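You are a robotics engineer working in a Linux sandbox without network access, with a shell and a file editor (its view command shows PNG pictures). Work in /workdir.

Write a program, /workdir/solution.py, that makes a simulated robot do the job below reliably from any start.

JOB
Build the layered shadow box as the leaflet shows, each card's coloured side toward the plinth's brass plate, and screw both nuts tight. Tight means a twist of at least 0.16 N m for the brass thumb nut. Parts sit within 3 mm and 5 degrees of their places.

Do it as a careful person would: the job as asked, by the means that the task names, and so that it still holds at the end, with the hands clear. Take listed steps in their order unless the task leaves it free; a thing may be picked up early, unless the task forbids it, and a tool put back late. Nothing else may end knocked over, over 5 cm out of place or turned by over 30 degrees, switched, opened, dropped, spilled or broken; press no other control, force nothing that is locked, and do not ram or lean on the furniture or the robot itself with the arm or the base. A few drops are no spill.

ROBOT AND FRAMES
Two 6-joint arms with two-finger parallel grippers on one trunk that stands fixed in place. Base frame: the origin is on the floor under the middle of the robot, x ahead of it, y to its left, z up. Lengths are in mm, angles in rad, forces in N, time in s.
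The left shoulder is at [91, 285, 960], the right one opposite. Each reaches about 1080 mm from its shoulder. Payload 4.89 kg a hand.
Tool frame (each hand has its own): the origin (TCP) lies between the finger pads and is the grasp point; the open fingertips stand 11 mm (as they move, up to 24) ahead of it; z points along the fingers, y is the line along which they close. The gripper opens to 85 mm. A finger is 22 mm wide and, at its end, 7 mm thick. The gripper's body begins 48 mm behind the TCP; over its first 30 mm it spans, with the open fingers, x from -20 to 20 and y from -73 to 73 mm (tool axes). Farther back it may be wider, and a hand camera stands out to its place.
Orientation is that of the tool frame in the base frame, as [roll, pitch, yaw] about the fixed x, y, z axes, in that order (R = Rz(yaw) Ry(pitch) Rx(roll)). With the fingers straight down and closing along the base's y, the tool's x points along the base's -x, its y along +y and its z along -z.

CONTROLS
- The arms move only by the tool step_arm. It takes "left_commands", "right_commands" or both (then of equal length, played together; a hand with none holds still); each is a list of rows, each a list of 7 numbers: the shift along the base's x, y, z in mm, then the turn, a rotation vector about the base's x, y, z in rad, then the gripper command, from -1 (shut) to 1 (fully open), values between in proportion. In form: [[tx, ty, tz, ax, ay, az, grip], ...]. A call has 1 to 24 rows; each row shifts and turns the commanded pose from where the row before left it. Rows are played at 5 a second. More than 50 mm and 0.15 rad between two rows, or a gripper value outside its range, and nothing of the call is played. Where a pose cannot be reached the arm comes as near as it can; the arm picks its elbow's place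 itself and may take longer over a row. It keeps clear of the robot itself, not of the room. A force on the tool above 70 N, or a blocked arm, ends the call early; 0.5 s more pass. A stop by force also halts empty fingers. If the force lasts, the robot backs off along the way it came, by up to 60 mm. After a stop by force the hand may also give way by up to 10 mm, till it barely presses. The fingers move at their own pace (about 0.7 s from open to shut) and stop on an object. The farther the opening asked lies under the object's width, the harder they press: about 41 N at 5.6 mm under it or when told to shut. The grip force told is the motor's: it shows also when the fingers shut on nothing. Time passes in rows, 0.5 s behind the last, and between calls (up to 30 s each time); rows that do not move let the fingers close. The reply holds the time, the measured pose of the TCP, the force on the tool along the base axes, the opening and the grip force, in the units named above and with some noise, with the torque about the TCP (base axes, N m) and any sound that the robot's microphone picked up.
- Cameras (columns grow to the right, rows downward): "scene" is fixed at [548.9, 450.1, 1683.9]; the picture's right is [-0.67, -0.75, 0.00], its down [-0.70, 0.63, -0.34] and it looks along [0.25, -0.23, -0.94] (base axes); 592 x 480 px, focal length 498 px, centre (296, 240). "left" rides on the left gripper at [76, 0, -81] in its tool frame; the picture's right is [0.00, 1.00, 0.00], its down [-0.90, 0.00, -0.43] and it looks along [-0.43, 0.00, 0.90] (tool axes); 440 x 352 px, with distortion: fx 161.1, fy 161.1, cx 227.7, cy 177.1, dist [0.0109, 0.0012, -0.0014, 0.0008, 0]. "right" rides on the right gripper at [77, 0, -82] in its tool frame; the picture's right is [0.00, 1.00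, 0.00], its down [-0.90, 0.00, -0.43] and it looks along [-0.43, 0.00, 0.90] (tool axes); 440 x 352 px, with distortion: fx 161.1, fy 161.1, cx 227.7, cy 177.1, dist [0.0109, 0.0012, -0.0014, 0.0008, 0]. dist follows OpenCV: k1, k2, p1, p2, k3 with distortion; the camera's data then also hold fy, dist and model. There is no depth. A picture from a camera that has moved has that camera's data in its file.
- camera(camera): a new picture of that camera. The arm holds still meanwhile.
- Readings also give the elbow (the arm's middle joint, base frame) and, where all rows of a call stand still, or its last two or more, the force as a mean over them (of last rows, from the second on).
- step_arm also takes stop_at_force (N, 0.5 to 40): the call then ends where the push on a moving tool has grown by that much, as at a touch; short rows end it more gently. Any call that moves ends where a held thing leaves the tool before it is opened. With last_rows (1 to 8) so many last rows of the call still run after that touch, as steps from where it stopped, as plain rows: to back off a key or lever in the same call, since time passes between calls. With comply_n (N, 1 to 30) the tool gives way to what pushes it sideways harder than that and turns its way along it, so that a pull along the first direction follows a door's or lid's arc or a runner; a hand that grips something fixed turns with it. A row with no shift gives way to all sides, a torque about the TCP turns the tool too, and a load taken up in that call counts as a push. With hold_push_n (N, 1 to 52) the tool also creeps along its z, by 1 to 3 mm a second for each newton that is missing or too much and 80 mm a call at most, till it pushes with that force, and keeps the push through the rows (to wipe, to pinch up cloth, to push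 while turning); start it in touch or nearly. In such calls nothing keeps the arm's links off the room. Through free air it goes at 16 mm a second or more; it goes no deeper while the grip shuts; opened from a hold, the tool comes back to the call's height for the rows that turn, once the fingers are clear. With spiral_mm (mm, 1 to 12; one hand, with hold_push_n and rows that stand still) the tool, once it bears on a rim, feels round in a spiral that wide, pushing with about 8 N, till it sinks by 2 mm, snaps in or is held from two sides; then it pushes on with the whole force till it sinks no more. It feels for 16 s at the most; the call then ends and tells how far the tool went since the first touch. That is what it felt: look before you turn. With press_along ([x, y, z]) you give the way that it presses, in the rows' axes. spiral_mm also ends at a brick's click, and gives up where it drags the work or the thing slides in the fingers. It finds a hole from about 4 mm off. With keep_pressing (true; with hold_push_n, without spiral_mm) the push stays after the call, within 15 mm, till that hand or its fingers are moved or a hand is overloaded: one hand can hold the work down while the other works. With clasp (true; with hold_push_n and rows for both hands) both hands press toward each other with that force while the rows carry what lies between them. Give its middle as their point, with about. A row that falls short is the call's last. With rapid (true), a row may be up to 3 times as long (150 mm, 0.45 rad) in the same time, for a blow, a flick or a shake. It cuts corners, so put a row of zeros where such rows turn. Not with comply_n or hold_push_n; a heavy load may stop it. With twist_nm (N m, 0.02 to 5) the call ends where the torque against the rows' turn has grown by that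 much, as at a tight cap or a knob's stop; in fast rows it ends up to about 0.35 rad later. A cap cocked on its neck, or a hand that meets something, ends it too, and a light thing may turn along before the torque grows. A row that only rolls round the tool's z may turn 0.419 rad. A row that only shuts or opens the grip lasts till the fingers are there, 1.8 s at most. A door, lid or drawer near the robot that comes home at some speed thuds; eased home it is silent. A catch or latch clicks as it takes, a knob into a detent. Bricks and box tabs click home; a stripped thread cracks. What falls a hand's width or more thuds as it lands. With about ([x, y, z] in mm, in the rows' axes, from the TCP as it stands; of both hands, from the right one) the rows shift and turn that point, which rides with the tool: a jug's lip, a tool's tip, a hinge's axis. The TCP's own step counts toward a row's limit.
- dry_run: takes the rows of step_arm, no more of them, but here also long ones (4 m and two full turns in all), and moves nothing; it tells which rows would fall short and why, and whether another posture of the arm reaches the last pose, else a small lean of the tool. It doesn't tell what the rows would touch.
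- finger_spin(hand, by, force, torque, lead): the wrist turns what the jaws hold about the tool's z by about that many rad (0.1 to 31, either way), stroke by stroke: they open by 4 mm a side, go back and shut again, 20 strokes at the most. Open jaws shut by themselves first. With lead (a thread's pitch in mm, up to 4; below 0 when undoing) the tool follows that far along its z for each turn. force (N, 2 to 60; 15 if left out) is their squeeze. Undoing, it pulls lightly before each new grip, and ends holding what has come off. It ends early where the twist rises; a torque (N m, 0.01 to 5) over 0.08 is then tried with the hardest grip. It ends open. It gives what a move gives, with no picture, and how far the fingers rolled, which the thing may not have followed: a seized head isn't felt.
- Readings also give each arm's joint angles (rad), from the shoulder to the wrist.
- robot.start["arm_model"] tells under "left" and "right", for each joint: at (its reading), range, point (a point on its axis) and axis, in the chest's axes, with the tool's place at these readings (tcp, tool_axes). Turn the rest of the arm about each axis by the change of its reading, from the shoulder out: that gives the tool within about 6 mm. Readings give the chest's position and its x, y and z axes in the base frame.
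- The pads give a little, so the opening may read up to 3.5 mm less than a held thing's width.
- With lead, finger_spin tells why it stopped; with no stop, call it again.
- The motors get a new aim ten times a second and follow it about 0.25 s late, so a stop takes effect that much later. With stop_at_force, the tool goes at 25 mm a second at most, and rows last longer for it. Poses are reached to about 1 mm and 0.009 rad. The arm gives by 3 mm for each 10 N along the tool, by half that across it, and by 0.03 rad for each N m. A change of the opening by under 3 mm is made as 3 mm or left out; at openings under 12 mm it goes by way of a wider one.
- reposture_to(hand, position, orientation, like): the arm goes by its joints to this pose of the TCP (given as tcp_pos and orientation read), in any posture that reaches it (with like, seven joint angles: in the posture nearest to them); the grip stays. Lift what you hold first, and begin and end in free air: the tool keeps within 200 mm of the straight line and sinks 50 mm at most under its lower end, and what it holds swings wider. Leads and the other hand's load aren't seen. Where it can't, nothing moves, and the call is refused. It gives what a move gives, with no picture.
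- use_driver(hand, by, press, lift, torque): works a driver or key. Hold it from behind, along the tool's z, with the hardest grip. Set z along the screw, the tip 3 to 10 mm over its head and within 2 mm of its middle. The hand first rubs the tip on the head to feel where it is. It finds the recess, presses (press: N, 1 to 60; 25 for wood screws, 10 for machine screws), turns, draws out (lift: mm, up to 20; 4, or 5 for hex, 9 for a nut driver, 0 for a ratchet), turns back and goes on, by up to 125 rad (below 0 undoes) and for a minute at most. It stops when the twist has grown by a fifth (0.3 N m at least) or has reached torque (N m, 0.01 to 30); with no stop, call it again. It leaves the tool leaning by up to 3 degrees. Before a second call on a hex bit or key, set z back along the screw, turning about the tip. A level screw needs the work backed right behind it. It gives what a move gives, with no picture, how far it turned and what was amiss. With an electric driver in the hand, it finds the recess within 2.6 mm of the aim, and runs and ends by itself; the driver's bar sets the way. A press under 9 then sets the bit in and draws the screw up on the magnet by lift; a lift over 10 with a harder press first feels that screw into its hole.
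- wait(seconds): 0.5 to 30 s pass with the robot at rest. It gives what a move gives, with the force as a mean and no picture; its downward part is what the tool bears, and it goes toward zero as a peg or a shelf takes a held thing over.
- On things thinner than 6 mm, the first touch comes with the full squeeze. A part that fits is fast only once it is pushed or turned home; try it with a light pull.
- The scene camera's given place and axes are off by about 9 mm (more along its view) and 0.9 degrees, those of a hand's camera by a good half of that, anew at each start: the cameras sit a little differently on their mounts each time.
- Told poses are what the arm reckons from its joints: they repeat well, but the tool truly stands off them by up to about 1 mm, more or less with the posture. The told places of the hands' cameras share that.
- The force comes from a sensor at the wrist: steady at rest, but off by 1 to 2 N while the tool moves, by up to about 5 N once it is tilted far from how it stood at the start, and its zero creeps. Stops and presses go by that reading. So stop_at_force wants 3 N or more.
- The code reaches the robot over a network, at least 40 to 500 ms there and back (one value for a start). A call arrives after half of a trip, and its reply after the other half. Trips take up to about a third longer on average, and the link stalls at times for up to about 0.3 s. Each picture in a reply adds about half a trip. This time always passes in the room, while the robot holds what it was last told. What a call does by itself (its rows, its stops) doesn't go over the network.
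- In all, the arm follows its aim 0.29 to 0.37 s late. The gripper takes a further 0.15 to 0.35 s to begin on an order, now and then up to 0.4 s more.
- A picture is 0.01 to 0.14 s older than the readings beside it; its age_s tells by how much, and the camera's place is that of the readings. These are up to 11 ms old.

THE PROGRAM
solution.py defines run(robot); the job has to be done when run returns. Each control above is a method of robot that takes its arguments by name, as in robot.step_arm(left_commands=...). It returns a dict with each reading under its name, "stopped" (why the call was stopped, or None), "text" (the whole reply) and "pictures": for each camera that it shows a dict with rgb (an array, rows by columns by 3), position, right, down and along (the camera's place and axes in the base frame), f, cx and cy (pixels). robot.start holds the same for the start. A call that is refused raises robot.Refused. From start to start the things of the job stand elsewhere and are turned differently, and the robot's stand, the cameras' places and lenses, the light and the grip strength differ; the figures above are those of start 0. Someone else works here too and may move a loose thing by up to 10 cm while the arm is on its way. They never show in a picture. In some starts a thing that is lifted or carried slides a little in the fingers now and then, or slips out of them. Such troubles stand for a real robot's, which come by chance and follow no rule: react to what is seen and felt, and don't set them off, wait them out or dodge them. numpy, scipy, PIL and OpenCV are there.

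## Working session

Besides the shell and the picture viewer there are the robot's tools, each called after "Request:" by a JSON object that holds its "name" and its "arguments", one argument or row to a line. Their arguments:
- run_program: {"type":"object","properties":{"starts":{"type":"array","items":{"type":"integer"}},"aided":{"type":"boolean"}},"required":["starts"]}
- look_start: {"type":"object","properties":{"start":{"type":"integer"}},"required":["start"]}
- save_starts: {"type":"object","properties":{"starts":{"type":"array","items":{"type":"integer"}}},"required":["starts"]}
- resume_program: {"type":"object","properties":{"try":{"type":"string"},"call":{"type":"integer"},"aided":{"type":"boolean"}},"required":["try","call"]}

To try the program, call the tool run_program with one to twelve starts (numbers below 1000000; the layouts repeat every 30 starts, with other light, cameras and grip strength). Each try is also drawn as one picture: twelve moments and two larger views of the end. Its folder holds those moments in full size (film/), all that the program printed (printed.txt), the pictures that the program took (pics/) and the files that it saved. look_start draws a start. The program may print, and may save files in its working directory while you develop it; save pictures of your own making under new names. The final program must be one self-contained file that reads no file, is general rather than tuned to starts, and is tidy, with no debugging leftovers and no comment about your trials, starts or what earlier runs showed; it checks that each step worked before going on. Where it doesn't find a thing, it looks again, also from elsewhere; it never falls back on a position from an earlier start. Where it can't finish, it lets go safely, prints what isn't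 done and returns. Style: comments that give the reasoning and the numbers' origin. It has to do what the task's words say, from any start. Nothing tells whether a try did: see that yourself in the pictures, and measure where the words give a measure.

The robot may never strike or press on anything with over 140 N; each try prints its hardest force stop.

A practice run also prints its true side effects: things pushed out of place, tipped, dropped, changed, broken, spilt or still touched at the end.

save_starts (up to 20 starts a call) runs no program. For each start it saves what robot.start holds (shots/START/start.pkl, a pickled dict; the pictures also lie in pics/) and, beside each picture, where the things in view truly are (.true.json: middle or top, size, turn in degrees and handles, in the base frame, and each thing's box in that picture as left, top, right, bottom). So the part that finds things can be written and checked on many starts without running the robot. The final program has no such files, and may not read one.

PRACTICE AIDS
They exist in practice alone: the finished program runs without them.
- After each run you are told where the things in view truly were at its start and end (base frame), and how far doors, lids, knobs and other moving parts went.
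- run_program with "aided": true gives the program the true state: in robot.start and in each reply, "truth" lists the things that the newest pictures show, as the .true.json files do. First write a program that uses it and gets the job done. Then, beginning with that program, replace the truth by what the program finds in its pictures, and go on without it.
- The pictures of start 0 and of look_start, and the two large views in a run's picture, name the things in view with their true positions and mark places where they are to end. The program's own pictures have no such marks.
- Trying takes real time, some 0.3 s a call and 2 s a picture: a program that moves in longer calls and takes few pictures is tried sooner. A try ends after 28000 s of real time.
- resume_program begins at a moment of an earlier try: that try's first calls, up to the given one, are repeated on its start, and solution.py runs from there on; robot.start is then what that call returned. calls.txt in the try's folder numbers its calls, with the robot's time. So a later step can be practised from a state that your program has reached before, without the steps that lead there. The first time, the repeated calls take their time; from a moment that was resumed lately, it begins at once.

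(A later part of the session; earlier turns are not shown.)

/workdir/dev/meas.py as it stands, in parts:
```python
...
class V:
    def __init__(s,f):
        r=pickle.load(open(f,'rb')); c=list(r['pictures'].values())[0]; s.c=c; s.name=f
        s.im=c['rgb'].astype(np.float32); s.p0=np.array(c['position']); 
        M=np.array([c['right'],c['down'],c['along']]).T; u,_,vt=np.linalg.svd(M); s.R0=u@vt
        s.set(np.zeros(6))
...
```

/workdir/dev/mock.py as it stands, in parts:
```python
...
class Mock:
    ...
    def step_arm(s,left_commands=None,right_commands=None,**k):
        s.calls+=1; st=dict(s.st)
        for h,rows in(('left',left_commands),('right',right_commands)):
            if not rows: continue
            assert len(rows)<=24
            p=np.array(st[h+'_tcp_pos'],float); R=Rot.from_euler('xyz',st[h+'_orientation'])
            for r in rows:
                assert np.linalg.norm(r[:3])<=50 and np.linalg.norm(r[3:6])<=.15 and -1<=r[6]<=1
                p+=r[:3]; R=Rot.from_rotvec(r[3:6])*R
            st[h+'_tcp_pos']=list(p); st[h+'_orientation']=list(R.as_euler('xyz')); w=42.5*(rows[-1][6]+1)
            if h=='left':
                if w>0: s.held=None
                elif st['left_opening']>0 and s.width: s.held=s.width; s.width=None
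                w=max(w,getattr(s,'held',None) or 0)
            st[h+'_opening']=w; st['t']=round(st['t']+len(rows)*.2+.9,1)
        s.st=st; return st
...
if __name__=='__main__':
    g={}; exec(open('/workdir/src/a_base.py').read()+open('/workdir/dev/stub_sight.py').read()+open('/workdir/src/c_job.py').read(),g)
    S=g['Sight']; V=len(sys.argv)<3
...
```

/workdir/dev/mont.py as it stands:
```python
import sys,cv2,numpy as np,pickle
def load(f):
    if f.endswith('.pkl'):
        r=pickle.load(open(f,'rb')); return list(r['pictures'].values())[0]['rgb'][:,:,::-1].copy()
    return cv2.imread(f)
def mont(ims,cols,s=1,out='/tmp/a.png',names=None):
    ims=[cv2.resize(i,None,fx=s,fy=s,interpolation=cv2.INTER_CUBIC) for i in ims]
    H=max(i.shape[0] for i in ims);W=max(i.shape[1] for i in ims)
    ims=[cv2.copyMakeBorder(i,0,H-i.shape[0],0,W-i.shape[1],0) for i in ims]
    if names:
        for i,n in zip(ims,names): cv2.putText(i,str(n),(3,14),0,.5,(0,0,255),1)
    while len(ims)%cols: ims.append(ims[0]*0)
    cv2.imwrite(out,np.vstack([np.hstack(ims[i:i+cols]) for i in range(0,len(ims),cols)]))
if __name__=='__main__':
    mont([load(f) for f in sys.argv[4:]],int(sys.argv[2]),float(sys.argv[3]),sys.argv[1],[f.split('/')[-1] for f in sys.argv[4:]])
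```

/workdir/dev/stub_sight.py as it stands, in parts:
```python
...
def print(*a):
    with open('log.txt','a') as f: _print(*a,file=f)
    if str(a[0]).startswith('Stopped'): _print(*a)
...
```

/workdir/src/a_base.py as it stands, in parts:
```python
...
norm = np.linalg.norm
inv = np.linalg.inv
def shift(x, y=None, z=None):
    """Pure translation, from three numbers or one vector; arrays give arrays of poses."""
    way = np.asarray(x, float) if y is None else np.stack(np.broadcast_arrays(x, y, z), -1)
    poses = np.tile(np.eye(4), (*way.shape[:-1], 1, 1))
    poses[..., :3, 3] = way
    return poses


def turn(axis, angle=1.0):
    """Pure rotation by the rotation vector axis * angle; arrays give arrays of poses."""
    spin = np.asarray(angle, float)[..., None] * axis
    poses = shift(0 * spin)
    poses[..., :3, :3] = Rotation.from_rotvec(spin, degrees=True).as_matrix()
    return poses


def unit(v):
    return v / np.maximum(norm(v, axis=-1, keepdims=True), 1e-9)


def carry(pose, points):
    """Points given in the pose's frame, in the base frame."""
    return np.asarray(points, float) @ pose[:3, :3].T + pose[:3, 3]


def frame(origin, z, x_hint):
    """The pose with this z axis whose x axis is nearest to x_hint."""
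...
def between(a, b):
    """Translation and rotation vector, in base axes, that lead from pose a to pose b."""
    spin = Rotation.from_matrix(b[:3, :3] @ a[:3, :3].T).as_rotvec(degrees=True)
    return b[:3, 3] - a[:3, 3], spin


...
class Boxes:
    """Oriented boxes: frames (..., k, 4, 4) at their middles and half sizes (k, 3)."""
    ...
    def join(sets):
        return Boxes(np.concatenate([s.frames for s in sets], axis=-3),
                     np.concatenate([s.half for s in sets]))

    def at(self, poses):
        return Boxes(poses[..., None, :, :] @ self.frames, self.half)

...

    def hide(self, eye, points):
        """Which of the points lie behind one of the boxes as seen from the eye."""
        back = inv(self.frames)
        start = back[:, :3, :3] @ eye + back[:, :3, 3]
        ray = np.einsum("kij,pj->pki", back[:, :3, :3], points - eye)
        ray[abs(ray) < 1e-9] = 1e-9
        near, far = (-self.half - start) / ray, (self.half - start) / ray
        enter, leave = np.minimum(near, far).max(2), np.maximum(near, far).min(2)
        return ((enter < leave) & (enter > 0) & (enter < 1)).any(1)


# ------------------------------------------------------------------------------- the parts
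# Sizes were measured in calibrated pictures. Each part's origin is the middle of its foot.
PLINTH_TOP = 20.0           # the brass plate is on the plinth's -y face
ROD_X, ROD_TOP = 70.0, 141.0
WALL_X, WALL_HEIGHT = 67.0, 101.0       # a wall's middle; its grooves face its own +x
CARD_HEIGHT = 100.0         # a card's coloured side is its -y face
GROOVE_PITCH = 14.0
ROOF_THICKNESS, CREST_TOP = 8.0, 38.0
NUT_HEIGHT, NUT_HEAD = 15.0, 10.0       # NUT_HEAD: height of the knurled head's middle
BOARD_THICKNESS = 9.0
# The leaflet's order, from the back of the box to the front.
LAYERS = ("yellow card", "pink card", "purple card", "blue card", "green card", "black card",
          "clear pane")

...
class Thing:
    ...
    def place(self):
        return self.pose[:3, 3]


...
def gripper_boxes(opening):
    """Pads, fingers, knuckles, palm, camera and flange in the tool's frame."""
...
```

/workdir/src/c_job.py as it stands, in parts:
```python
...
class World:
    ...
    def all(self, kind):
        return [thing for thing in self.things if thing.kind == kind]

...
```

View /tmp/a.png

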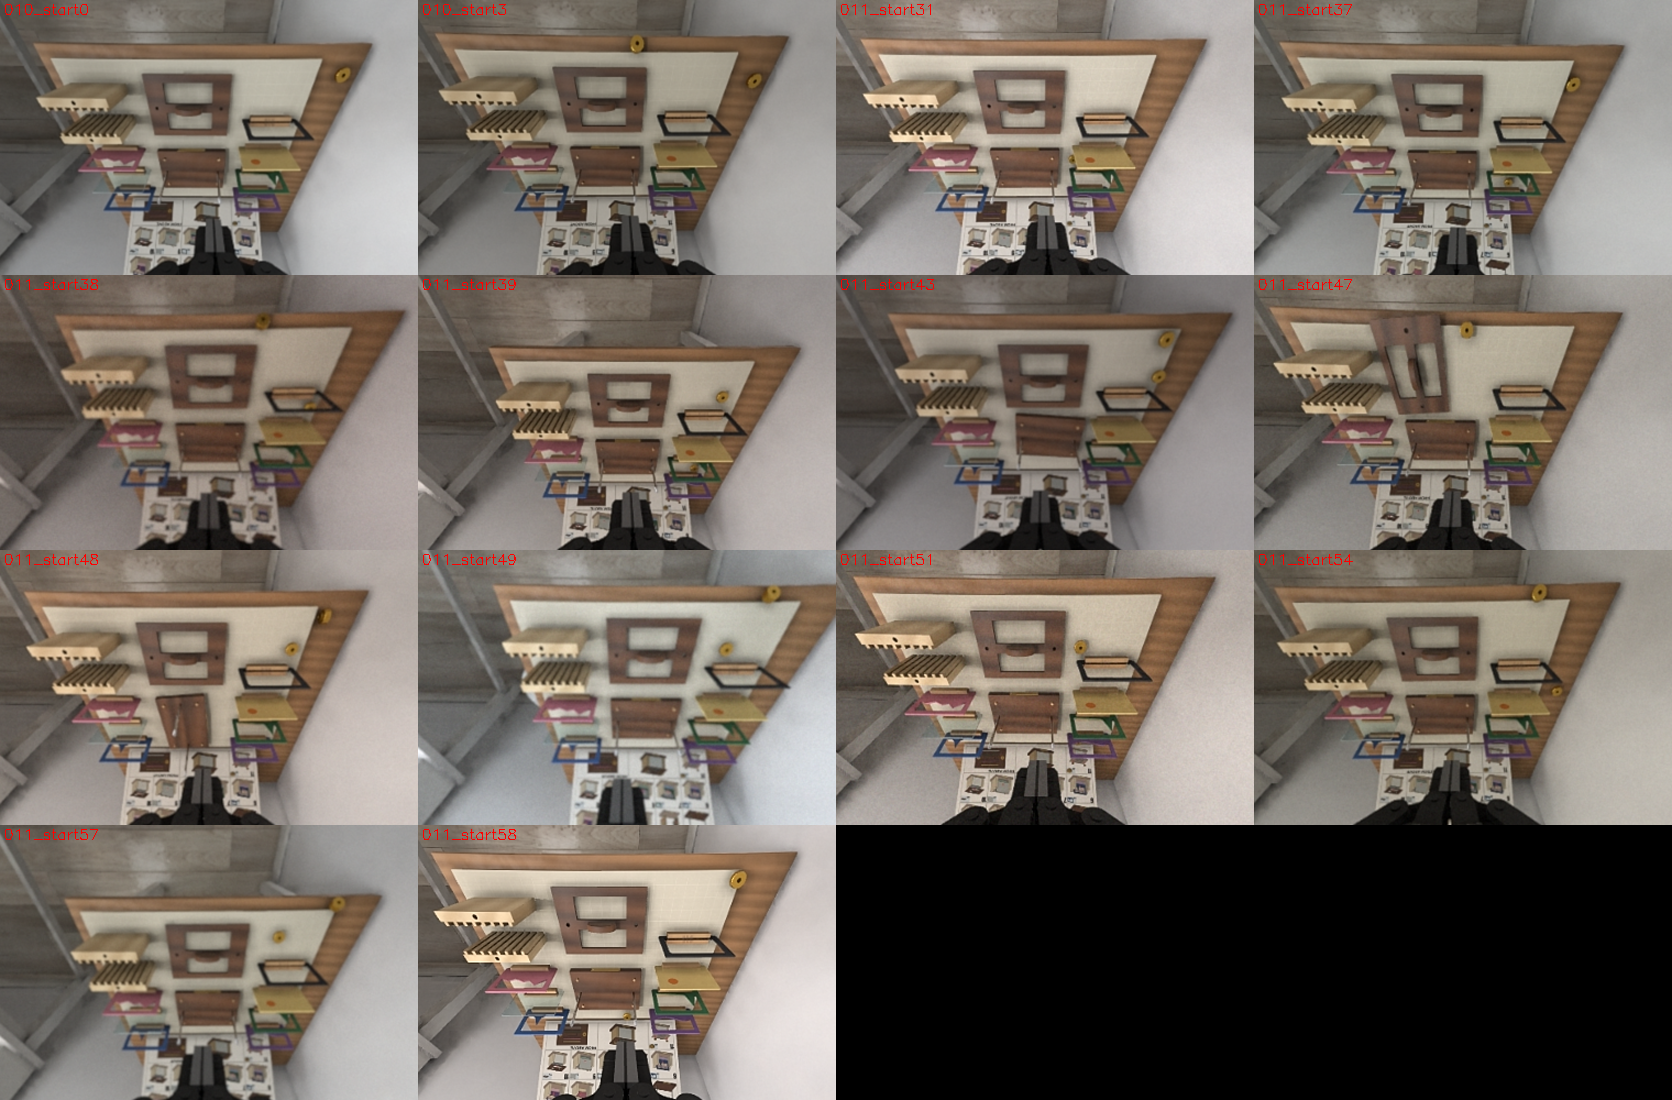

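```bash
cd /workdir && R=runs/011_start51; ls $R | grep -v survey | sed -n 2,12p | tr '\n' ' '; python dev/mont.py /tmp/a.png 4 0.95 runs/011_start38/{006,007,008,020,021,022,023,038,040,041,047,048}*.pkl; python - <<'E'
import pickle,glob,numpy as np
for s in range(0,30,2):
    d=pickle.load(open(f'/workdir/shots/{s}/start.pkl','rb'))
    print(s,[(c,round(p['f']),round(p['cx']),round(p['cy']),np.round(p.get('dist',[0])[:2],3).tolist()) for c,p in d['pictures'].items() if c!='scene'])
print(pickle.load(open('/workdir/runs/011_start38/000_over_left.pkl','rb'))['truth'][:3])
E
```

```text
006_confirm_wall_left.pkl 007_hover_wall_left.pkl 008_seated_wall_left.pkl 009_confirm_wall_left.pkl 010_hover_wall_left.pkl 011_seated_wall_left.pkl 012_confirm_card_left.pkl 013_hover_card_left.pkl 014_hover_card_right.pkl 015_seated_card_left.pkl 016_confirm_card_left.pkl 0 [('right', 161, 228, 177, [0.011, 0.001]), ('left', 161, 228, 177, [0.011, 0.001])]
2 [('right', 161, 228, 177, [0.011, 0.001]), ('left', 161, 228, 177, [0.011, 0.001])]
4 [('right', 161, 228, 177, [0.011, 0.001]), ('left', 161, 228, 177, [0.011, 0.001])]
6 [('right', 161, 228, 177, [0.011, 0.001]), ('left', 161, 228, 177, [0.011, 0.001])]
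8 [('right', 161, 228, 177, [0.011, 0.001]), ('left', 161, 228, 177, [0.011, 0.001])]
10 [('right', 161, 228, 177, [0.011, 0.001]), ('left', 161, 228, 177, [0.011, 0.001])]
12 [('right', 161, 228, 177, [0.011, 0.001]), ('left', 161, 228, 177, [0.011, 0.001])]
14 [('right', 161, 228, 177, [0.011, 0.001]), ('left', 161, 228, 177, [0.011, 0.001])]
16 [('right', 161, 228, 177, [0.011, 0.001]), ('left', 161, 228, 177, [0.011, 0.001])]
18 [('right', 161, 228, 177, [0.011, 0.001]), ('left', 161, 228, 177, [0.011, 0.001])]
20 [('right', 161, 228, 177, [0.011, 0.001]), ('left', 161, 228, 177, [0.011, 0.001])]
22 [('right', 161, 228, 177, [0.011, 0.001]), ('left', 161, 228, 177, [0.011, 0.001])]
24 [('right', 161, 228, 177, [0.011, 0.001]), ('left', 161, 228, 177, [0.011, 0.001])]
26 [('right', 161, 228, 177, [0.011, 0.001]), ('left', 161, 228, 177, [0.011, 0.001])]
28 [('right', 161, 228, 177, [0.011, 0.001]), ('left', 161, 228, 177, [0.011, 0.001])]
[{'name': 'weighted plinth', 'centre': [855.0, 305.0, 820.0], 'size': [176.0, 124.0, 141.0], 'yaw': -90.0, 'tilt': 0, 'foot_top_z': [749.0, 890.0]}, {'name': 'grooved side wall', 'centre': [719.0, 123.0, 799.0], 'size': [20.0, 112.0, 101.0], 'yaw': 180.0, 'tilt': 0, 'foot_top_z': [749.0, 850.0]}, {'name': 'grooved side wall', 'centre': [659.0, 123.0, 799.0], 'size': [20.0, 112.0, 101.0], 'yaw': 0.0, 'tilt': 0, 'foot_top_z': [749.0, 850.0]}]
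```

View /tmp/a.png

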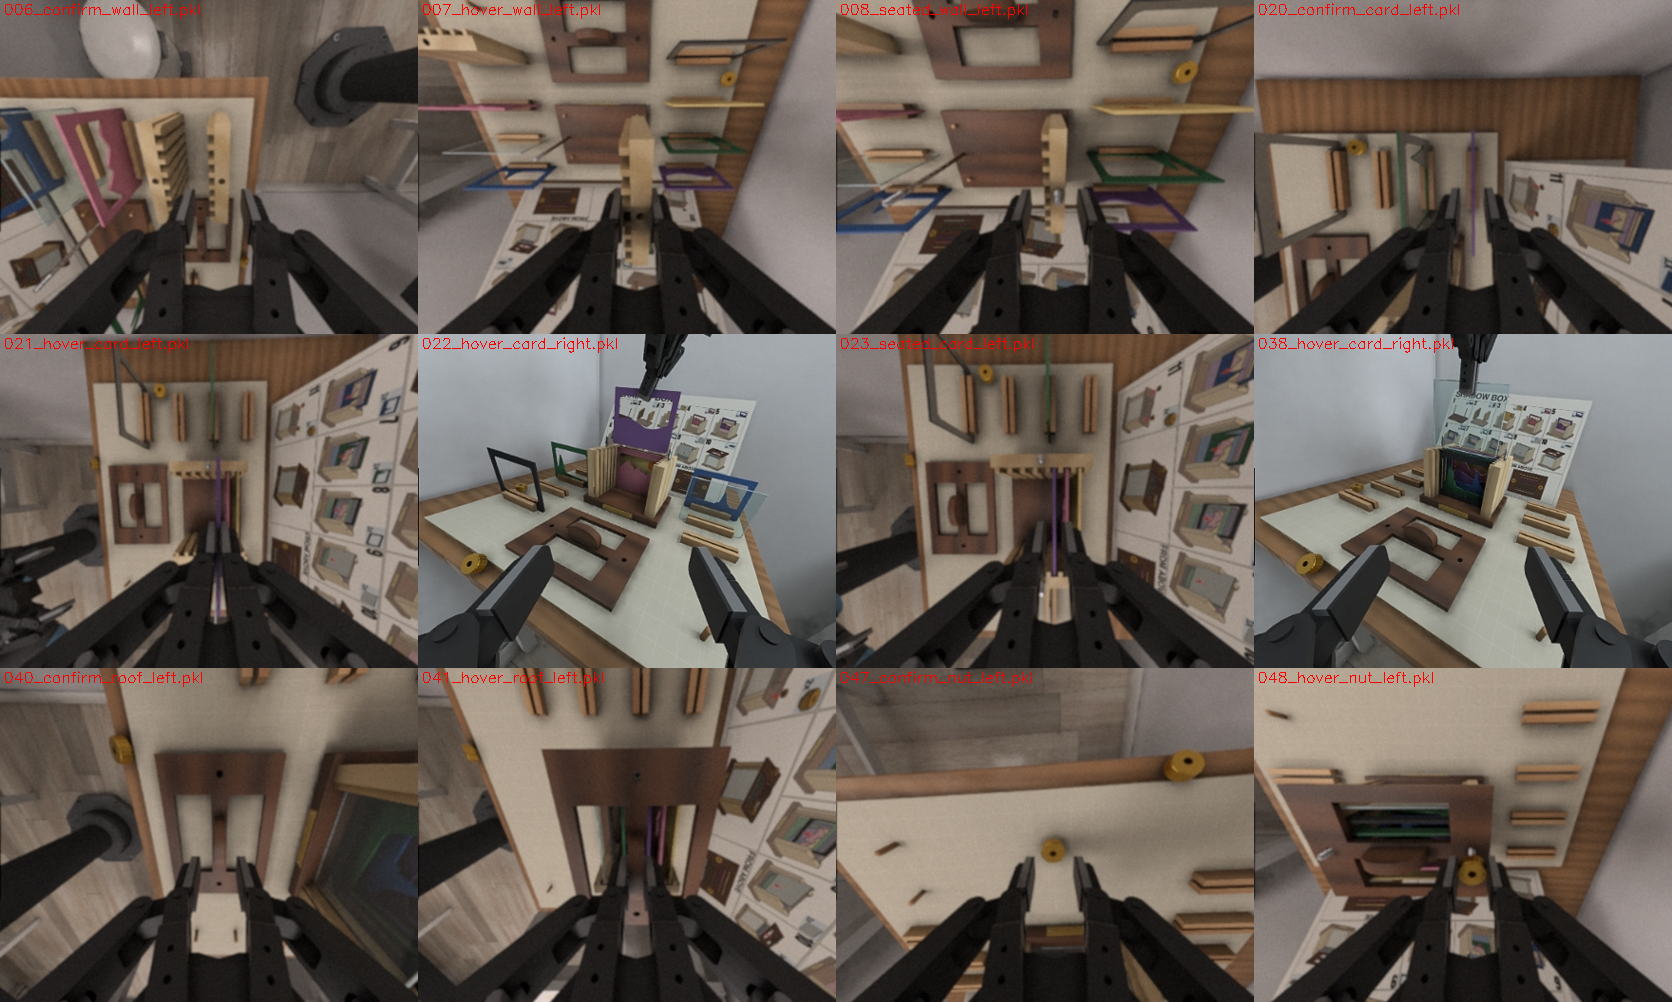

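```bash
cd /workdir
python - <<'E'
import re
s=open('/workdir/src/a_base.py').read()
old=s[s.index('    def hide(self, eye, points):'):s.index('# ------------------------------------------------------------------------------- the parts')]
new='''    def hit(self, eye, rays):
        """At which multiple of each ray from the eye it first enters a box."""
        first = np.full(len(rays), np.inf)
        for back, half in zip(inv(self.frames), self.half):
            start, ray = carry(back, eye), rays @ back[:3, :3].T + 1e-9
            near, far = (-half - start) / ray, (half - start) / ray
            enter, leave = np.minimum(near, far).max(1), np.maximum(near, far).min(1)
            first = np.where((0 < enter) & (enter < np.minimum(leave, first)), enter, first)
        return first


'''
open('/workdir/src/a_base.py','w').write(s.replace(old,new))
E
cat > src/b_vision.py <<'E'


# ------------------------------------------------------------------------------- how things look


class Outline:
    """Points along a thing's edges, each with the two faces that meet there.

    point, tangent: (n, 3). normal: (n, 2, 3), out of each face. span: (n, 2, 3), across each
    face to its other side. paint: (n, 2), each face's entry in PAINTS.
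    """

    FIELDS = ("point", "tangent", "normal", "span", "paint")

    def __init__(self, *arrays):
        self.point, self.tangent, self.normal, self.span, self.paint = arrays

    def __getitem__(self, index):
        return Outline(*(getattr(self, name)[index] for name in self.FIELDS))

    def __add__(self, other):
        return Outline(*(np.concatenate([getattr(self, name), getattr(other, name)])
                         for name in self.FIELDS))

    @staticmethod
    def prism(corners, bottom, top, paint, rim, step=5.0, hole=False):
        """An upright prism on corners given anticlockwise; its ends are at least rim wide."""
        corners = np.c_[corners, np.zeros(len(corners))][::-1 if hole else 1]
        sides = np.roll(corners, -1, 0) - corners
        outward = np.cross(unit(sides), Z)
        rows = []

        def line(start, way, normals, spans):
            count = max(1, round(norm(way) / step))
            rows.extend((start + (k + 0.5) / count * way, unit(way), normals, spans, (paint, paint))
                        for k in range(count))

        for k, (corner, side, out) in enumerate(zip(corners, sides, outward)):
            for level, up in ((top, Z), (bottom, -Z)):
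                line(corner + level * Z, side, (up, out), (-rim * out, (bottom - top) * up))
            if np.cross(sides[k - 1], side)[2] > 0:
                line(corner + bottom * Z, (top - bottom) * Z, (outward[k - 1], out),
                     (-sides[k - 1], side))
        return Outline(*map(np.array, zip(*rows)))


def oblong(x0, x1, y0, y1):
    return [(x0, y0), (x1, y0), (x1, y1), (x0, y1)]


def circle(radius, x=0.0, count=16):
    angles = np.arange(count) * 2 * np.pi / count
    return np.c_[x + radius * np.cos(angles), radius * np.sin(angles)]


PAINT_NAMES = ["board", "table", "holder", "wall", "walnut", "brass", "steel", "back", *LAYERS]
PAINT = {name: index for index, name in enumerate(PAINT_NAMES)}


def make_outlines():
    prism = Outline.prism
    board, table, holder, wall, walnut, brass, steel = range(7)
    comb = [(x, y + dy) for y in GROOVE_PITCH * np.arange(-3, 4)
            for x, dy in ((10, -3.5), (4, -2), (4, 2), (10, 3.5))]
    outlines = {
        "board": prism(oblong(-180, 180, -255, 255), -BOARD_THICKNESS, 0, board, 50, 12),
        "table": prism(oblong(-200, 400, -610, 0), -30, 0, table, 20, 15),
        "holder": prism(oblong(-44, 44, -10, 10), 0, 14, holder, 8, 8),
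        "plinth": (prism(oblong(-88, 88, -62, 62), 0, PLINTH_TOP, walnut, 50)
                   + prism(circle(2.5, -ROD_X, 4), PLINTH_TOP, ROD_TOP, steel, 2, 10)
                   + prism(circle(2.5, ROD_X, 4), PLINTH_TOP, ROD_TOP, steel, 2, 10)),
        "wall": prism([(-10, 56), (-10, -56), (10, -56), *comb, (10, 56)], 0, WALL_HEIGHT, wall, 14, 7),
        "roof": (prism(oblong(-88, 88, -62, 62), 0, ROOF_THICKNESS, walnut, 14)
                 + prism(oblong(-50, 50, 9, 48), 0, ROOF_THICKNESS, walnut, 14, hole=True)
                 + prism(oblong(-50, 50, -48, -9), 0, ROOF_THICKNESS, walnut, 14, hole=True)),
        "nut": (prism(circle(12), 5, NUT_HEIGHT, brass, 9) + prism(circle(6, count=8), 0, 5, brass, 3)
                + prism(circle(3, count=8), 5, NUT_HEIGHT, brass, 9, hole=True)),
    }
    for name in LAYERS:
        card = prism(oblong(-62, 62, -1.5, 1.5), 0, CARD_HEIGHT, PAINT[name], 3)
        card.span = unit(card.span) * np.minimum(norm(card.span, axis=2, keepdims=True), 10)
        if name != "clear pane":
            card.paint[card.normal[..., 1] > 0.5] = PAINT["back"]
        outlines[name] = card
    return outlines


OUTLINES = make_outlines()


# ------------------------------------------------------------------------------- pictures


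class Camera:
    """What is the same in all pictures of one camera: how it sits, and its colour cast."""

    def __init__(self):
        self.pose = np.eye(4)       # the true camera in the told camera's frame
        self.white = np.array([180.0, 175.0, 160.0])


class View:
    """One picture, free of lens distortion, and the robot's parts that stood in its way."""

    def __init__(self, picture, camera, blinds):
        self.camera, self.blinds = camera, blinds
        self.told = frame(picture["position"], picture["along"], picture["right"])
        self.focal = picture["f"]
        self.middle = np.array([picture["cx"], picture["cy"]])
        lens, ideal = (np.array([[self.focal, 0, picture["cx"]], [0, fy, picture["cy"]], [0, 0, 1]])
                       for fy in (picture.get("fy", self.focal), self.focal))
        self.size = np.array(picture["rgb"].shape[1::-1])
        maps = cv2.initUndistortRectifyMap(lens, np.array(picture.get("dist", np.zeros(5)), float),
                                           None, ideal, tuple(self.size), cv2.CV_32FC1)
        self.image = cv2.remap(picture["rgb"].astype(np.float32), *maps, cv2.INTER_CUBIC,
                               borderMode=cv2.BORDER_REPLICATE)

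    @property
    def pose(self):
        return self.told @ self.camera.pose

    def project(self, seen):
        """Pixels of points given in the camera's frame."""
        return self.middle + self.focal * seen[..., :2] / np.maximum(seen[..., 2:], 1.0)

    def covers(self, pixels):
        return ((pixels > 8) & (pixels < self.size - 8)).all(-1)

    def sample(self, pixels):
        where = pixels.reshape(len(pixels), -1, 2).astype(np.float32)
        return cv2.remap(self.image, where, None, cv2.INTER_CUBIC).reshape(*pixels.shape[:-1], 3)

    def edges(self, outline, pose, blinds):
        """The points of the outline that show as clear edges in this picture.

        Returns them in the camera's frame, with the unit normals of their edges in the
        picture, and how far a step along each of the camera's axes moves them along those.
        """
        rel = inv(self.pose) @ pose
        spin = rel[:3, :3].T
        seen = carry(rel, outline.point)
        depth = np.maximum(seen[:, 2:], 1.0)
        plane = np.cross(seen, outline.tangent @ spin)
        plane /= np.maximum(norm(plane[:, :2], axis=1, keepdims=True), 1e-9)
        pull = plane * self.focal / depth
        facing = np.einsum("nki,ni->nk", outline.normal @ spin, seen) < 0
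        wide = abs(np.einsum("nki,ni->nk", outline.span @ spin, pull))
        # A crease is blurred into the next edge unless both its faces are some pixels wide.
        good = facing.any(1) & (~facing.all(1) | (wide.min(1) > 3.5))
        good &= self.covers(self.project(seen)) & (seen[:, 2] > 25)
        good &= norm(np.cross(unit(seen), outline.tangent @ spin), axis=1) > 0.25
        seen, plane, pull = seen[good], plane[good], pull[good]
        clear = np.ones(len(seen), bool)
        for aside in (-2.5, 2.5):
            beside = seen + aside * plane * (1, 1, 0) * seen[:, 2:] / self.focal
            reach = blinds.hit(self.pose[:3, 3], beside @ self.pose[:3, :3].T)
            clear &= reach > 1 - 6 / norm(seen, axis=1) - 0.04
        self.index = np.flatnonzero(good)[clear]
        return seen[clear], plane[clear, :2], pull[clear]

    def offsets(self, seen, normals, reach):
        """How many pixels along its normal each point is from the picture's edge, and the
        edge's contrast, which is zero where there is none within reach."""
        steps = np.arange(-reach - 1, reach + 1.1, 0.5)
        along = normals[:, ::-1] * (1, -1)
        line = self.project(seen)[:, None] + steps[:, None] * normals[:, None]
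        profile = sum(self.sample(line + k * along[:, None]) for k in (-1, 0, 1)) / 3
        slope = norm(profile[:, 2:] - profile[:, :-2], axis=2)
        before, here, after = slope[:, :-2], slope[:, 1:-1], slope[:, 2:]
        places = steps[2:-2] + 0.25 * (before - after) / np.minimum(before + after - 2 * here, -1e-6)
        peaks = np.where((here >= before) & (here >= after), here, 0.0)
        best = np.argmax(np.sqrt(peaks) * np.exp(-0.5 * (steps[2:-2] / reach) ** 2), axis=1)
        rows = np.arange(len(best))
        return np.clip(places[rows, best], -reach - 1, reach + 1), peaks[rows, best]


# ------------------------------------------------------------------------------- fitting

FLAT = (1, 1, 0.02, 0.005, 0.005, 0.5)      # shares of a slack, for a thing that stands
FREE = (1, 1, 1, 0.5, 0.5, 0.5)


def nudge(twist):
    return shift(twist[:3]) @ turn(twist[3:])


def lever(points, pull):
    """How six small moves of a frame (mm, degrees) change the offsets of points in it."""
    return np.hstack([pull, np.radians(np.cross(points, pull))])


def fit(views, things, loose, reaches=(4, 3, 2, 1.5, 1.5), others=()):
    """Move cameras and things until the things' edges lie on the pictures' edges.

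    things are matched to the pictures, and others only hide them. loose maps each camera or
    tuple of things that may move as one to its slack: how far it is likely to be off along
    and about its own axes. Each round looks for edges within its reach, in pixels.
    """
    movers = [mover if isinstance(mover, tuple) else (mover,) for mover in loose]
    slack = np.concatenate([np.array(s, float) for s in loose.values()])
    begun = [[member.pose for member in mover] for mover in movers]
    state = np.zeros(len(slack))
    for reach in reaches:
        matrix, offsets, contrasts = [], [], []
        for view, thing in itertools.product(views, things):
            blinds = Boxes.join([view.blinds] + [other.boxes for other in (*things, *others)
                                                 if other is not thing])
            seen, normals, pull = view.edges(thing.outline, thing.pose, blinds)
            if not len(seen):
                continue
            rows = np.zeros((len(seen), len(movers), 6))
            for k, mover in enumerate(movers):
                if view.camera in mover:
                    rows[:, k] = -lever(seen, pull)
                elif thing in mover:
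                    back = inv(mover[0].pose) @ view.pose
                    rows[:, k] = lever(carry(back, seen), pull @ back[:3, :3].T)
            offset, contrast = view.offsets(seen, normals, reach)
            matrix.append(rows.reshape(len(seen), -1) * slack)
            offsets.append(offset)
            contrasts.append(contrast)
        if not matrix:
            return
        matrix, offsets, contrasts = map(np.concatenate, (matrix, offsets, contrasts))
        step = np.zeros(len(state))
        for _ in range(6):
            miss = (offsets - matrix @ step) / (0.25 * reach)
            weight = np.clip(contrasts / 20 - 0.2, 0, 1) / (1 + miss ** 2)
            normal = matrix.T @ (weight[:, None] * matrix) + np.eye(len(state))
            step = np.linalg.solve(normal, matrix.T @ (weight * offsets) - state)
        state += step
        for mover, poses, twist in zip(movers, begun, (state * slack).reshape(-1, 6)):
            move = poses[0] @ nudge(twist) @ inv(poses[0])
            for member, pose in zip(mover, poses):
                member.pose = move @ pose
    return offsets, contrasts
E
cat > dev/lab.py <<'E'
"""offline lab: loads the sources and saved pictures with truth"""
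import sys,glob,pickle,time,os,numpy as np,cv2
sys.path.insert(0,'/workdir/dev')
from mont import mont
np.set_printoptions(precision=2,suppress=True,linewidth=200)
for _f in ('a_base','b_vision'): exec(compile(open(f'/workdir/src/{_f}.py').read(),_f,'exec'))
if not hasattr(Thing,'outline'): Thing.outline=property(lambda s:OUTLINES[s.name])
NAMES={'yellow':'yellow card','pink':'pink card','purple':'purple card','blue':'blue card','green':'green card','black':'black card','pane':'clear pane'}
HH={'plinth':141,'wall':101,'card':100,'roof':38,'nut':15}
def t_kind(t):
    n=t['name']
    for k in ('plinth','wall','roof','nut'):
        if k in n: return k,k
    for k in NAMES:
        if k in n: return 'card',NAMES[k]
    return None,None
def t_pose(t):
    k,_=t_kind(t); h=HH[k]; R=turn(Z,t['yaw']); c=np.array(t['centre'],float)
    if k=='nut' and t['tilt']>3: R=turn(X,-t['tilt']) if t['tilt']>80 and c[1]>515 else turn(Y,-t['tilt'])
    P=shift(c)@R@shift(0,0,-h/2)
    for z in (749,740,769,870,878):
        if t['tilt']<=3 and abs(P[2,3]-z)<1.1: P[2,3]=z
    return P
def tool_pose(st,h):
    P=shift(st[h+'_tcp_pos']); P[:3,:3]=Rotation.from_euler('xyz',st[h+'_orientation']).as_matrix(); return P
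def blinds_of(st):
    return Boxes.join([gripper_boxes(st[h+'_opening']).at(tool_pose(st,h)) for h in('left','right')])
def load_view(f,cams):
    d=pickle.load(open(f,'rb')); c,p=list(d['pictures'].items())[0]
    v=View(p,cams.setdefault(c,Camera()),blinds_of(d['state'])); v.d=d; v.name=f.split('/')[-1][:-4]; return v
RUNS=sorted(glob.glob('/workdir/runs/01[01]_start*'))
def true_things(views):
    T={}
    for v in views:
        for t in v.d['truth']:
            k,n=t_kind(t)
            if k and not any(x.name==n and norm(x.place-t_pose(t)[:3,3])<8 for x in T.values()): T[len(T)]=Thing(n,k,t_pose(t))
    T=list(T.values()); y=[t for t in T if 'yellow' in t.name][0]; B=shift(y.place[0],y.place[1]-182,749)
    T+=[Thing('board','board',B)]+[Thing('holder','holder',B@shift(x,yy,0)@turn(Z,-90)) for x,yy in((-70,182),(0,182),(70,182),(140,182),(5,-182),(72,-182),(140,-182))]
    return T
def draw(v,things,s=3,others=(),reach=2):
    im=cv2.resize(np.clip(v.image,0,255).astype(np.uint8)[...,::-1],None,fx=s,fy=s,interpolation=cv2.INTER_CUBIC).copy()
    for t in things:
        if t.name not in OUTLINES: continue
        seen,n,pull=v.edges(t.outline,t.pose,Boxes.join([v.blinds]+[o.boxes for o in (*things,*others) if o is not t]))
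        if not len(seen): continue
        o,c=v.offsets(seen,n,reach)
        for p,oo,cc in zip(v.project(seen),o,c):
            cv2.circle(im,tuple(np.round(((p+.5)*s-.5)*4).astype(int).tolist()),4,(0,255,0) if abs(oo)<.6 and cc>6 else (0,0,255),-1,cv2.LINE_AA,2)
    return im
def twist_of(P): return np.r_[P[:3,3],Rotation.from_matrix(P[:3,:3]).as_rotvec(degrees=True)]
E
cat > /tmp/t1.py <<'E'
exec(open('/workdir/dev/lab.py').read())
cal={}
for r in RUNS:
    cams={}; V=[load_view(f,cams) for f in sorted(glob.glob(r+'/00[0-5]*.pkl'))]; T=true_things(V); t=time.time()
    use=[x for x in T if x.kind!='nut']
    fit(V,[x for x in T if x.kind in('board','plinth','roof')],{cams['left']:(5,5,10,.6,.6,.6)},(12,10,8,6,4),[x for x in T if x.kind not in('board','plinth','roof')])
    o,c=fit(V,use,{cams['left']:(5,5,10,.6,.6,.6)},(3,2,1.5,1.5))
    print(r[-7:],twist_of(cams['left'].pose),len(o),np.median(abs(o[c>10])).round(2),(c>10).mean().round(2),round(time.time()-t,1)); cal[r]=cams['left'].pose
    if r.endswith('38'): mont([draw(V[i],T,2)[:520] for i in(0,2,3,4)],2,1)
pickle.dump(cal,open('/tmp/cal.pkl','wb'))
E
python /tmp/t1.py
```

```text
_start0 [ -3.67  -2.84 -13.6   -0.3   -0.34  -0.13] 6798 0.31 0.9 1.2
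_start3 [-4.94  1.42 -0.6  -0.24  0.85  0.31] 6738 0.31 0.91 1.2
start31 [-2.6   2.05 -5.13  0.16  0.2   0.35] 6769 0.31 0.92 1.3
start37 [ 2.95 -7.02 -7.84 -0.07 -0.22 -0.53] 6816 0.34 0.91 1.3
start38 [ 0.39 -0.57 -4.36 -0.27 -0.57  0.32] 6796 0.42 0.85 1.2
start39 [-3.74  0.45 -3.95 -0.01  0.08 -0.01] 6678 0.28 0.91 1.2
start43 [  0.77   0.29 -10.49  -0.47   0.29   0.2 ] 6759 0.37 0.88 1.3
start47 [ 5.84  0.52 -2.96 -0.27  0.42 -0.07] 6697 0.35 0.9 1.3
start48 [ 3.9  -0.74 -7.16  0.24 -0.19  0.2 ] 6760 0.34 0.89 1.2
start49 [ 0.48 -5.68  6.68 -0.18  0.49 -0.07] 6718 0.41 0.89 1.2
start51 [ 4.96  5.87  5.11 -0.47 -0.33 -0.37] 6636 0.33 0.92 1.2
start54 [ 6.87  4.35 -9.17 -0.36  0.05  0.53] 6782 0.33 0.9 1.2
start57 [ 3.03  0.35  2.56  0.48 -0.04  0.43] 6660 0.43 0.88 1.2
start58 [-0.16  1.59  8.53 -0.67  0.13  0.28] 6685 0.34 0.94 1.2
```

View /tmp/a.png

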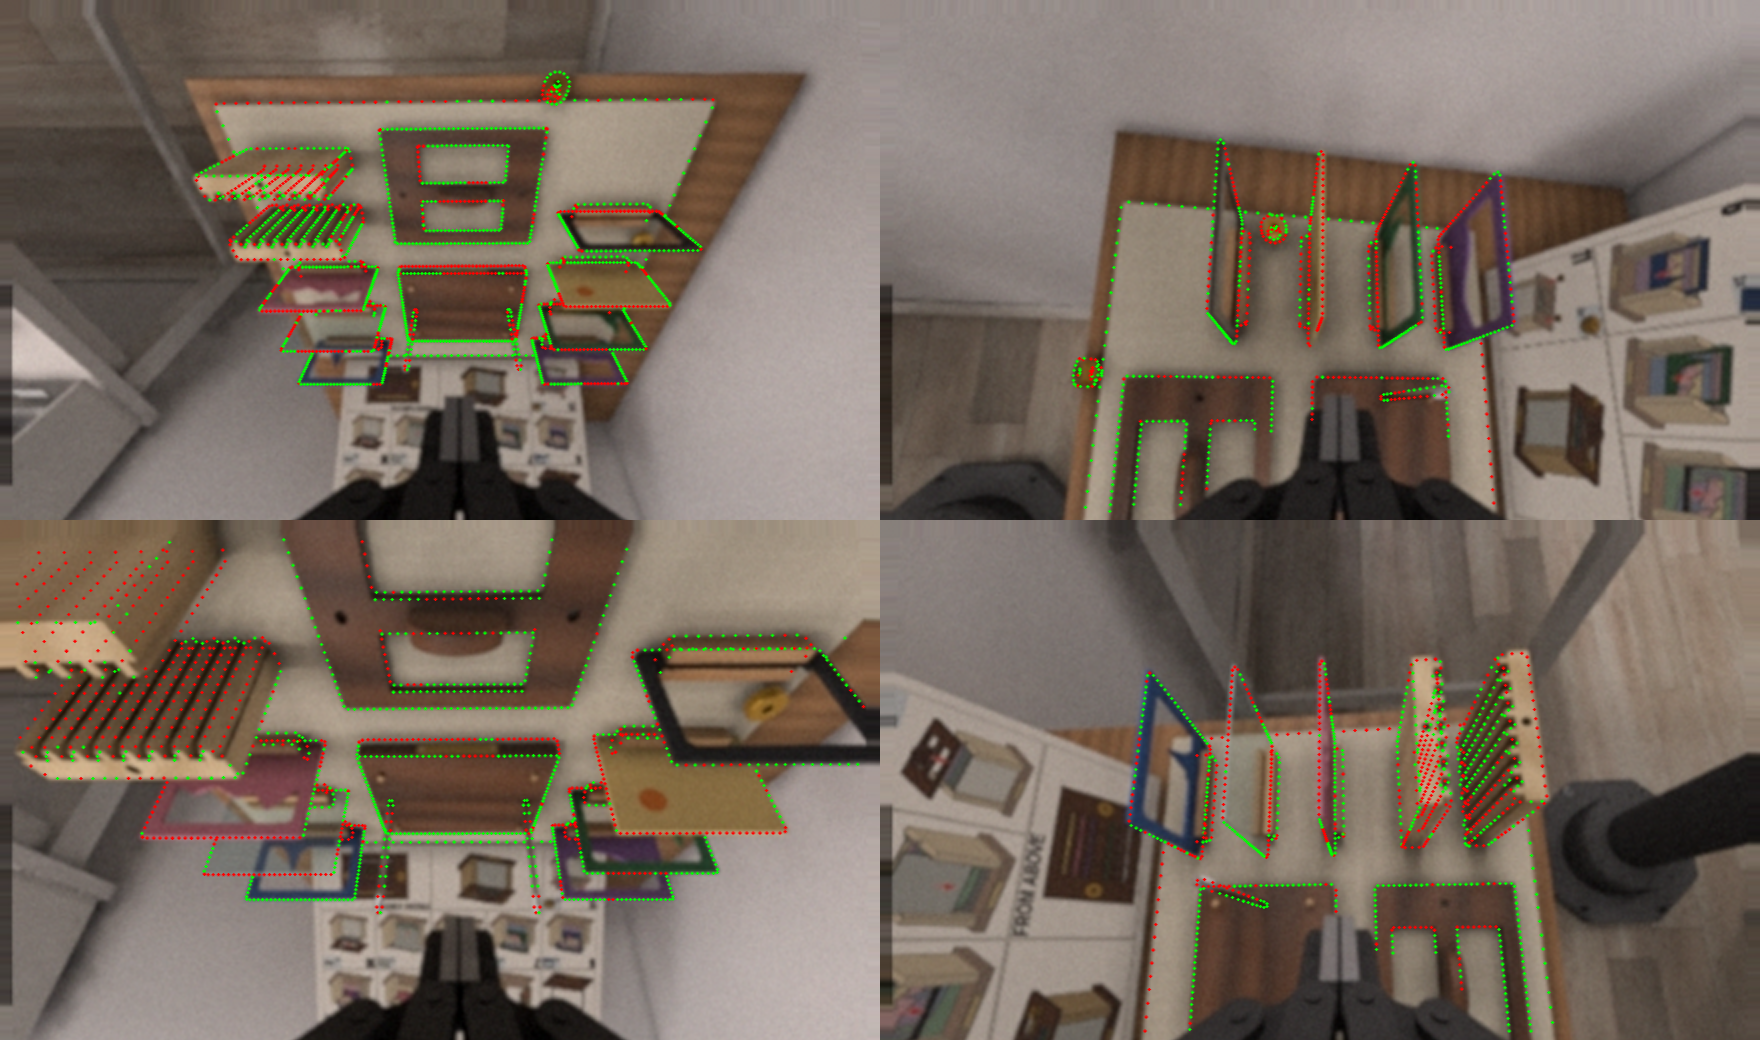

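```bash
cd /workdir && python - <<'E'
s=open('/workdir/src/b_vision.py').read()
s=s.replace('''    comb = [(x, y + dy) for y in GROOVE_PITCH * np.arange(-3, 4)
            for x, dy in ((10, -3.5), (4, -2), (4, 2), (10, 3.5))]
''','''    # Of a wall's grooves only the flared mouths in its top are seen from all sides.
    teeth = [(x, y + dy) for y in GROOVE_PITCH * np.arange(-3, 4)
             for x, dy in ((10, -4), (4, -4), (4, 4), (10, 4))]
    comb = prism([(-10, 56), (-10, -56), (10, -56), *teeth, (10, 56)], 0, WALL_HEIGHT, wall, 14)
    block = prism(oblong(-10, 10, -56, 56), 0, WALL_HEIGHT, wall, 14, 7)
    bore = prism(circle(3.5, -3, 8), 0, WALL_HEIGHT, wall, 7, hole=True)
''').replace('''        "wall": prism([(-10, 56), (-10, -56), (10, -56), *comb, (10, 56)], 0, WALL_HEIGHT, wall, 14, 7),
''','''        "wall": (block[block.point[:, 2] < WALL_HEIGHT] + comb[comb.point[:, 2] == WALL_HEIGHT]
                 + bore[bore.point[:, 2] == WALL_HEIGHT]),
''').replace("((pixels > 8) & (pixels < self.size - 8))","((pixels > 12) & (pixels < self.size - 12))")
open('/workdir/src/b_vision.py','w').write(s)
E
cat > /tmp/t2.py <<'E'
exec(open('/workdir/dev/lab.py').read())
cal=pickle.load(open('/tmp/cal.pkl','rb')); E={}
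for r in RUNS:
    cams={}; V=[load_view(f,cams) for f in sorted(glob.glob(r+'/00[0-5]*.pkl'))]; T=true_things(V); t=time.time(); true={x:x.pose.copy() for x in T}
    cams['left'].pose=cal[r]
    board=tuple([x for x in T if x.kind=='board']+[x for x in T if x.kind=='holder'])
    loose={cams['left']:(5,5,10,.6,.6,.6),board:(5,5,.1,.02,.02,2)}
    for x in T:
        if x.kind in('plinth','roof','wall'): loose[(x,)]=5*np.array(FLAT)
        if x.kind=='card': loose[(x,)]=(5,1,.1,2,.05,1)
        if x.kind=='nut': loose[(x,)]=(5,5,5,10,10,0)
    o,c=fit(V,T,loose,(3,2,1.5,1.5))
    print(r[-7:],twist_of(inv(cal[r])@cams['left'].pose),np.median(abs(o[c>10])).round(2),round(time.time()-t,1))
    for x in T:
        if x.kind=='holder': continue
        up=(0,0,{'card':100,'nut':10}.get(x.kind,0))
        E.setdefault(x.name,[]).append(np.r_[carry(x.pose,up)-carry(true[x],up),between(true[x],x.pose)[1]])
for k,e in E.items(): print(f'{k:12s}',np.mean(e,0),np.std(e,0))
E
python /tmp/t2.py
```

```text
_start0 [-0.06 -0.16 -0.47  0.02  0.04  0.04] 0.23 1.1
_start3 [-0.03 -0.31 -0.78  0.03  0.03 -0.01] 0.21 1.1
start31 [ 0.2  -0.05  0.17  0.01 -0.08 -0.05] 0.21 1.1
start37 [-0.2  -0.3  -0.22  0.01  0.11  0.09] 0.22 1.1
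start38 [-0.42  0.04  0.92  0.   -0.01 -0.05] 0.32 1.1
start39 [ 0.34  0.04 -0.25  0.05 -0.05 -0.  ] 0.21 1.1
start43 [ 0.32 -0.25 -0.62  0.03 -0.09 -0.08] 0.26 1.1
start47 [-0.76 -0.03 -0.15  0.01  0.13 -0.04] 0.24 1.1
start48 [ 0.01 -0.06 -0.47  0.04  0.04  0.01] 0.24 1.1
start49 [ 0.36  0.09 -0.07  0.05 -0.07 -0.02] 0.31 1.1
start51 [-0.44 -0.45  0.02 -0.02  0.15  0.11] 0.24 1.1
start54 [ 0.33 -0.13  0.07  0.01 -0.1  -0.07] 0.23 1.1
start57 [-0.1   0.1   0.94  0.03  0.07  0.03] 0.29 1.0
start58 [ 0.19 -0.41 -0.85  0.01  0.02  0.05] 0.25 1.0
plinth       [-0.39  0.28 -0.09  0.    0.   -0.06] [0.54 0.59 0.01 0.   0.   0.08]
wall         [-0.23 -0.02 -0.02 -0.   -0.    0.1 ] [0.52 0.74 0.03 0.   0.   0.1 ]
yellow card  [ 0.47  0.83  0.02 -0.    0.26  0.15] [0.74 0.58 0.01 0.   0.26 0.1 ]
pink card    [ 0.47 -0.49  0.02  0.    0.23  0.07] [0.73 0.77 0.01 0.   0.13 0.1 ]
purple card  [-2.32 -0.48 -0.03  0.   -1.16 -0.48] [0.57 0.59 0.01 0.   0.28 0.19]
blue card    [-1.99  0.58 -0.04  0.   -1.01  0.24] [0.91 0.74 0.01 0.   0.4  0.23]
green card   [-2.45 -0.32 -0.05  0.   -1.58 -0.65] [0.77 0.6  0.01 0.   0.47 0.25]
black card   [-0.57  0.12 -0.02  0.   -0.11 -0.07] [0.5  0.51 0.01 0.   0.19 0.12]
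clear pane   [-0.05  0.02 -0.   -0.    0.12  0.03] [0.8  0.72 0.01 0.   0.63 0.12]
roof         [-0.2   0.26 -0.02  0.    0.   -0.01] [0.49 0.57 0.03 0.   0.   0.06]
nut          [-0.01 -0.06 -0.63 -1.15  0.07  0.06] [0.68 0.6  0.72 2.07 1.78 1.46]
board        [ 0.17 -0.1  -0.04 -0.    0.    0.02] [0.53 0.65 0.03 0.   0.   0.05]
```

```bash
cd /workdir && cat > /tmp/t3.py <<'E'
exec(open('/workdir/dev/lab.py').read())
cal=pickle.load(open('/tmp/cal.pkl','rb')); r=RUNS[10]
cams={}; V=[load_view(f,cams) for f in sorted(glob.glob(r+'/00[0-5]*.pkl'))]; T=true_things(V); cams['left'].pose=cal[r]
a=draw(V[2],T,6)[60*6:190*6,150*6:340*6]; b=draw(V[3],T,6)[100*6:200*6,270*6:400*6]
mont([a,b],2,.8)
print([t for t in V[2].d['truth'] if 'green' in t['name']])
E
python /tmp/t3.py
```

```text
[{'name': 'green tree card', 'centre': [860.0, 437.0, 799.0], 'size': [124.0, 3.0, 100.0], 'yaw': -90.0, 'tilt': 0, 'foot_top_z': [749.0, 849.0]}]
```

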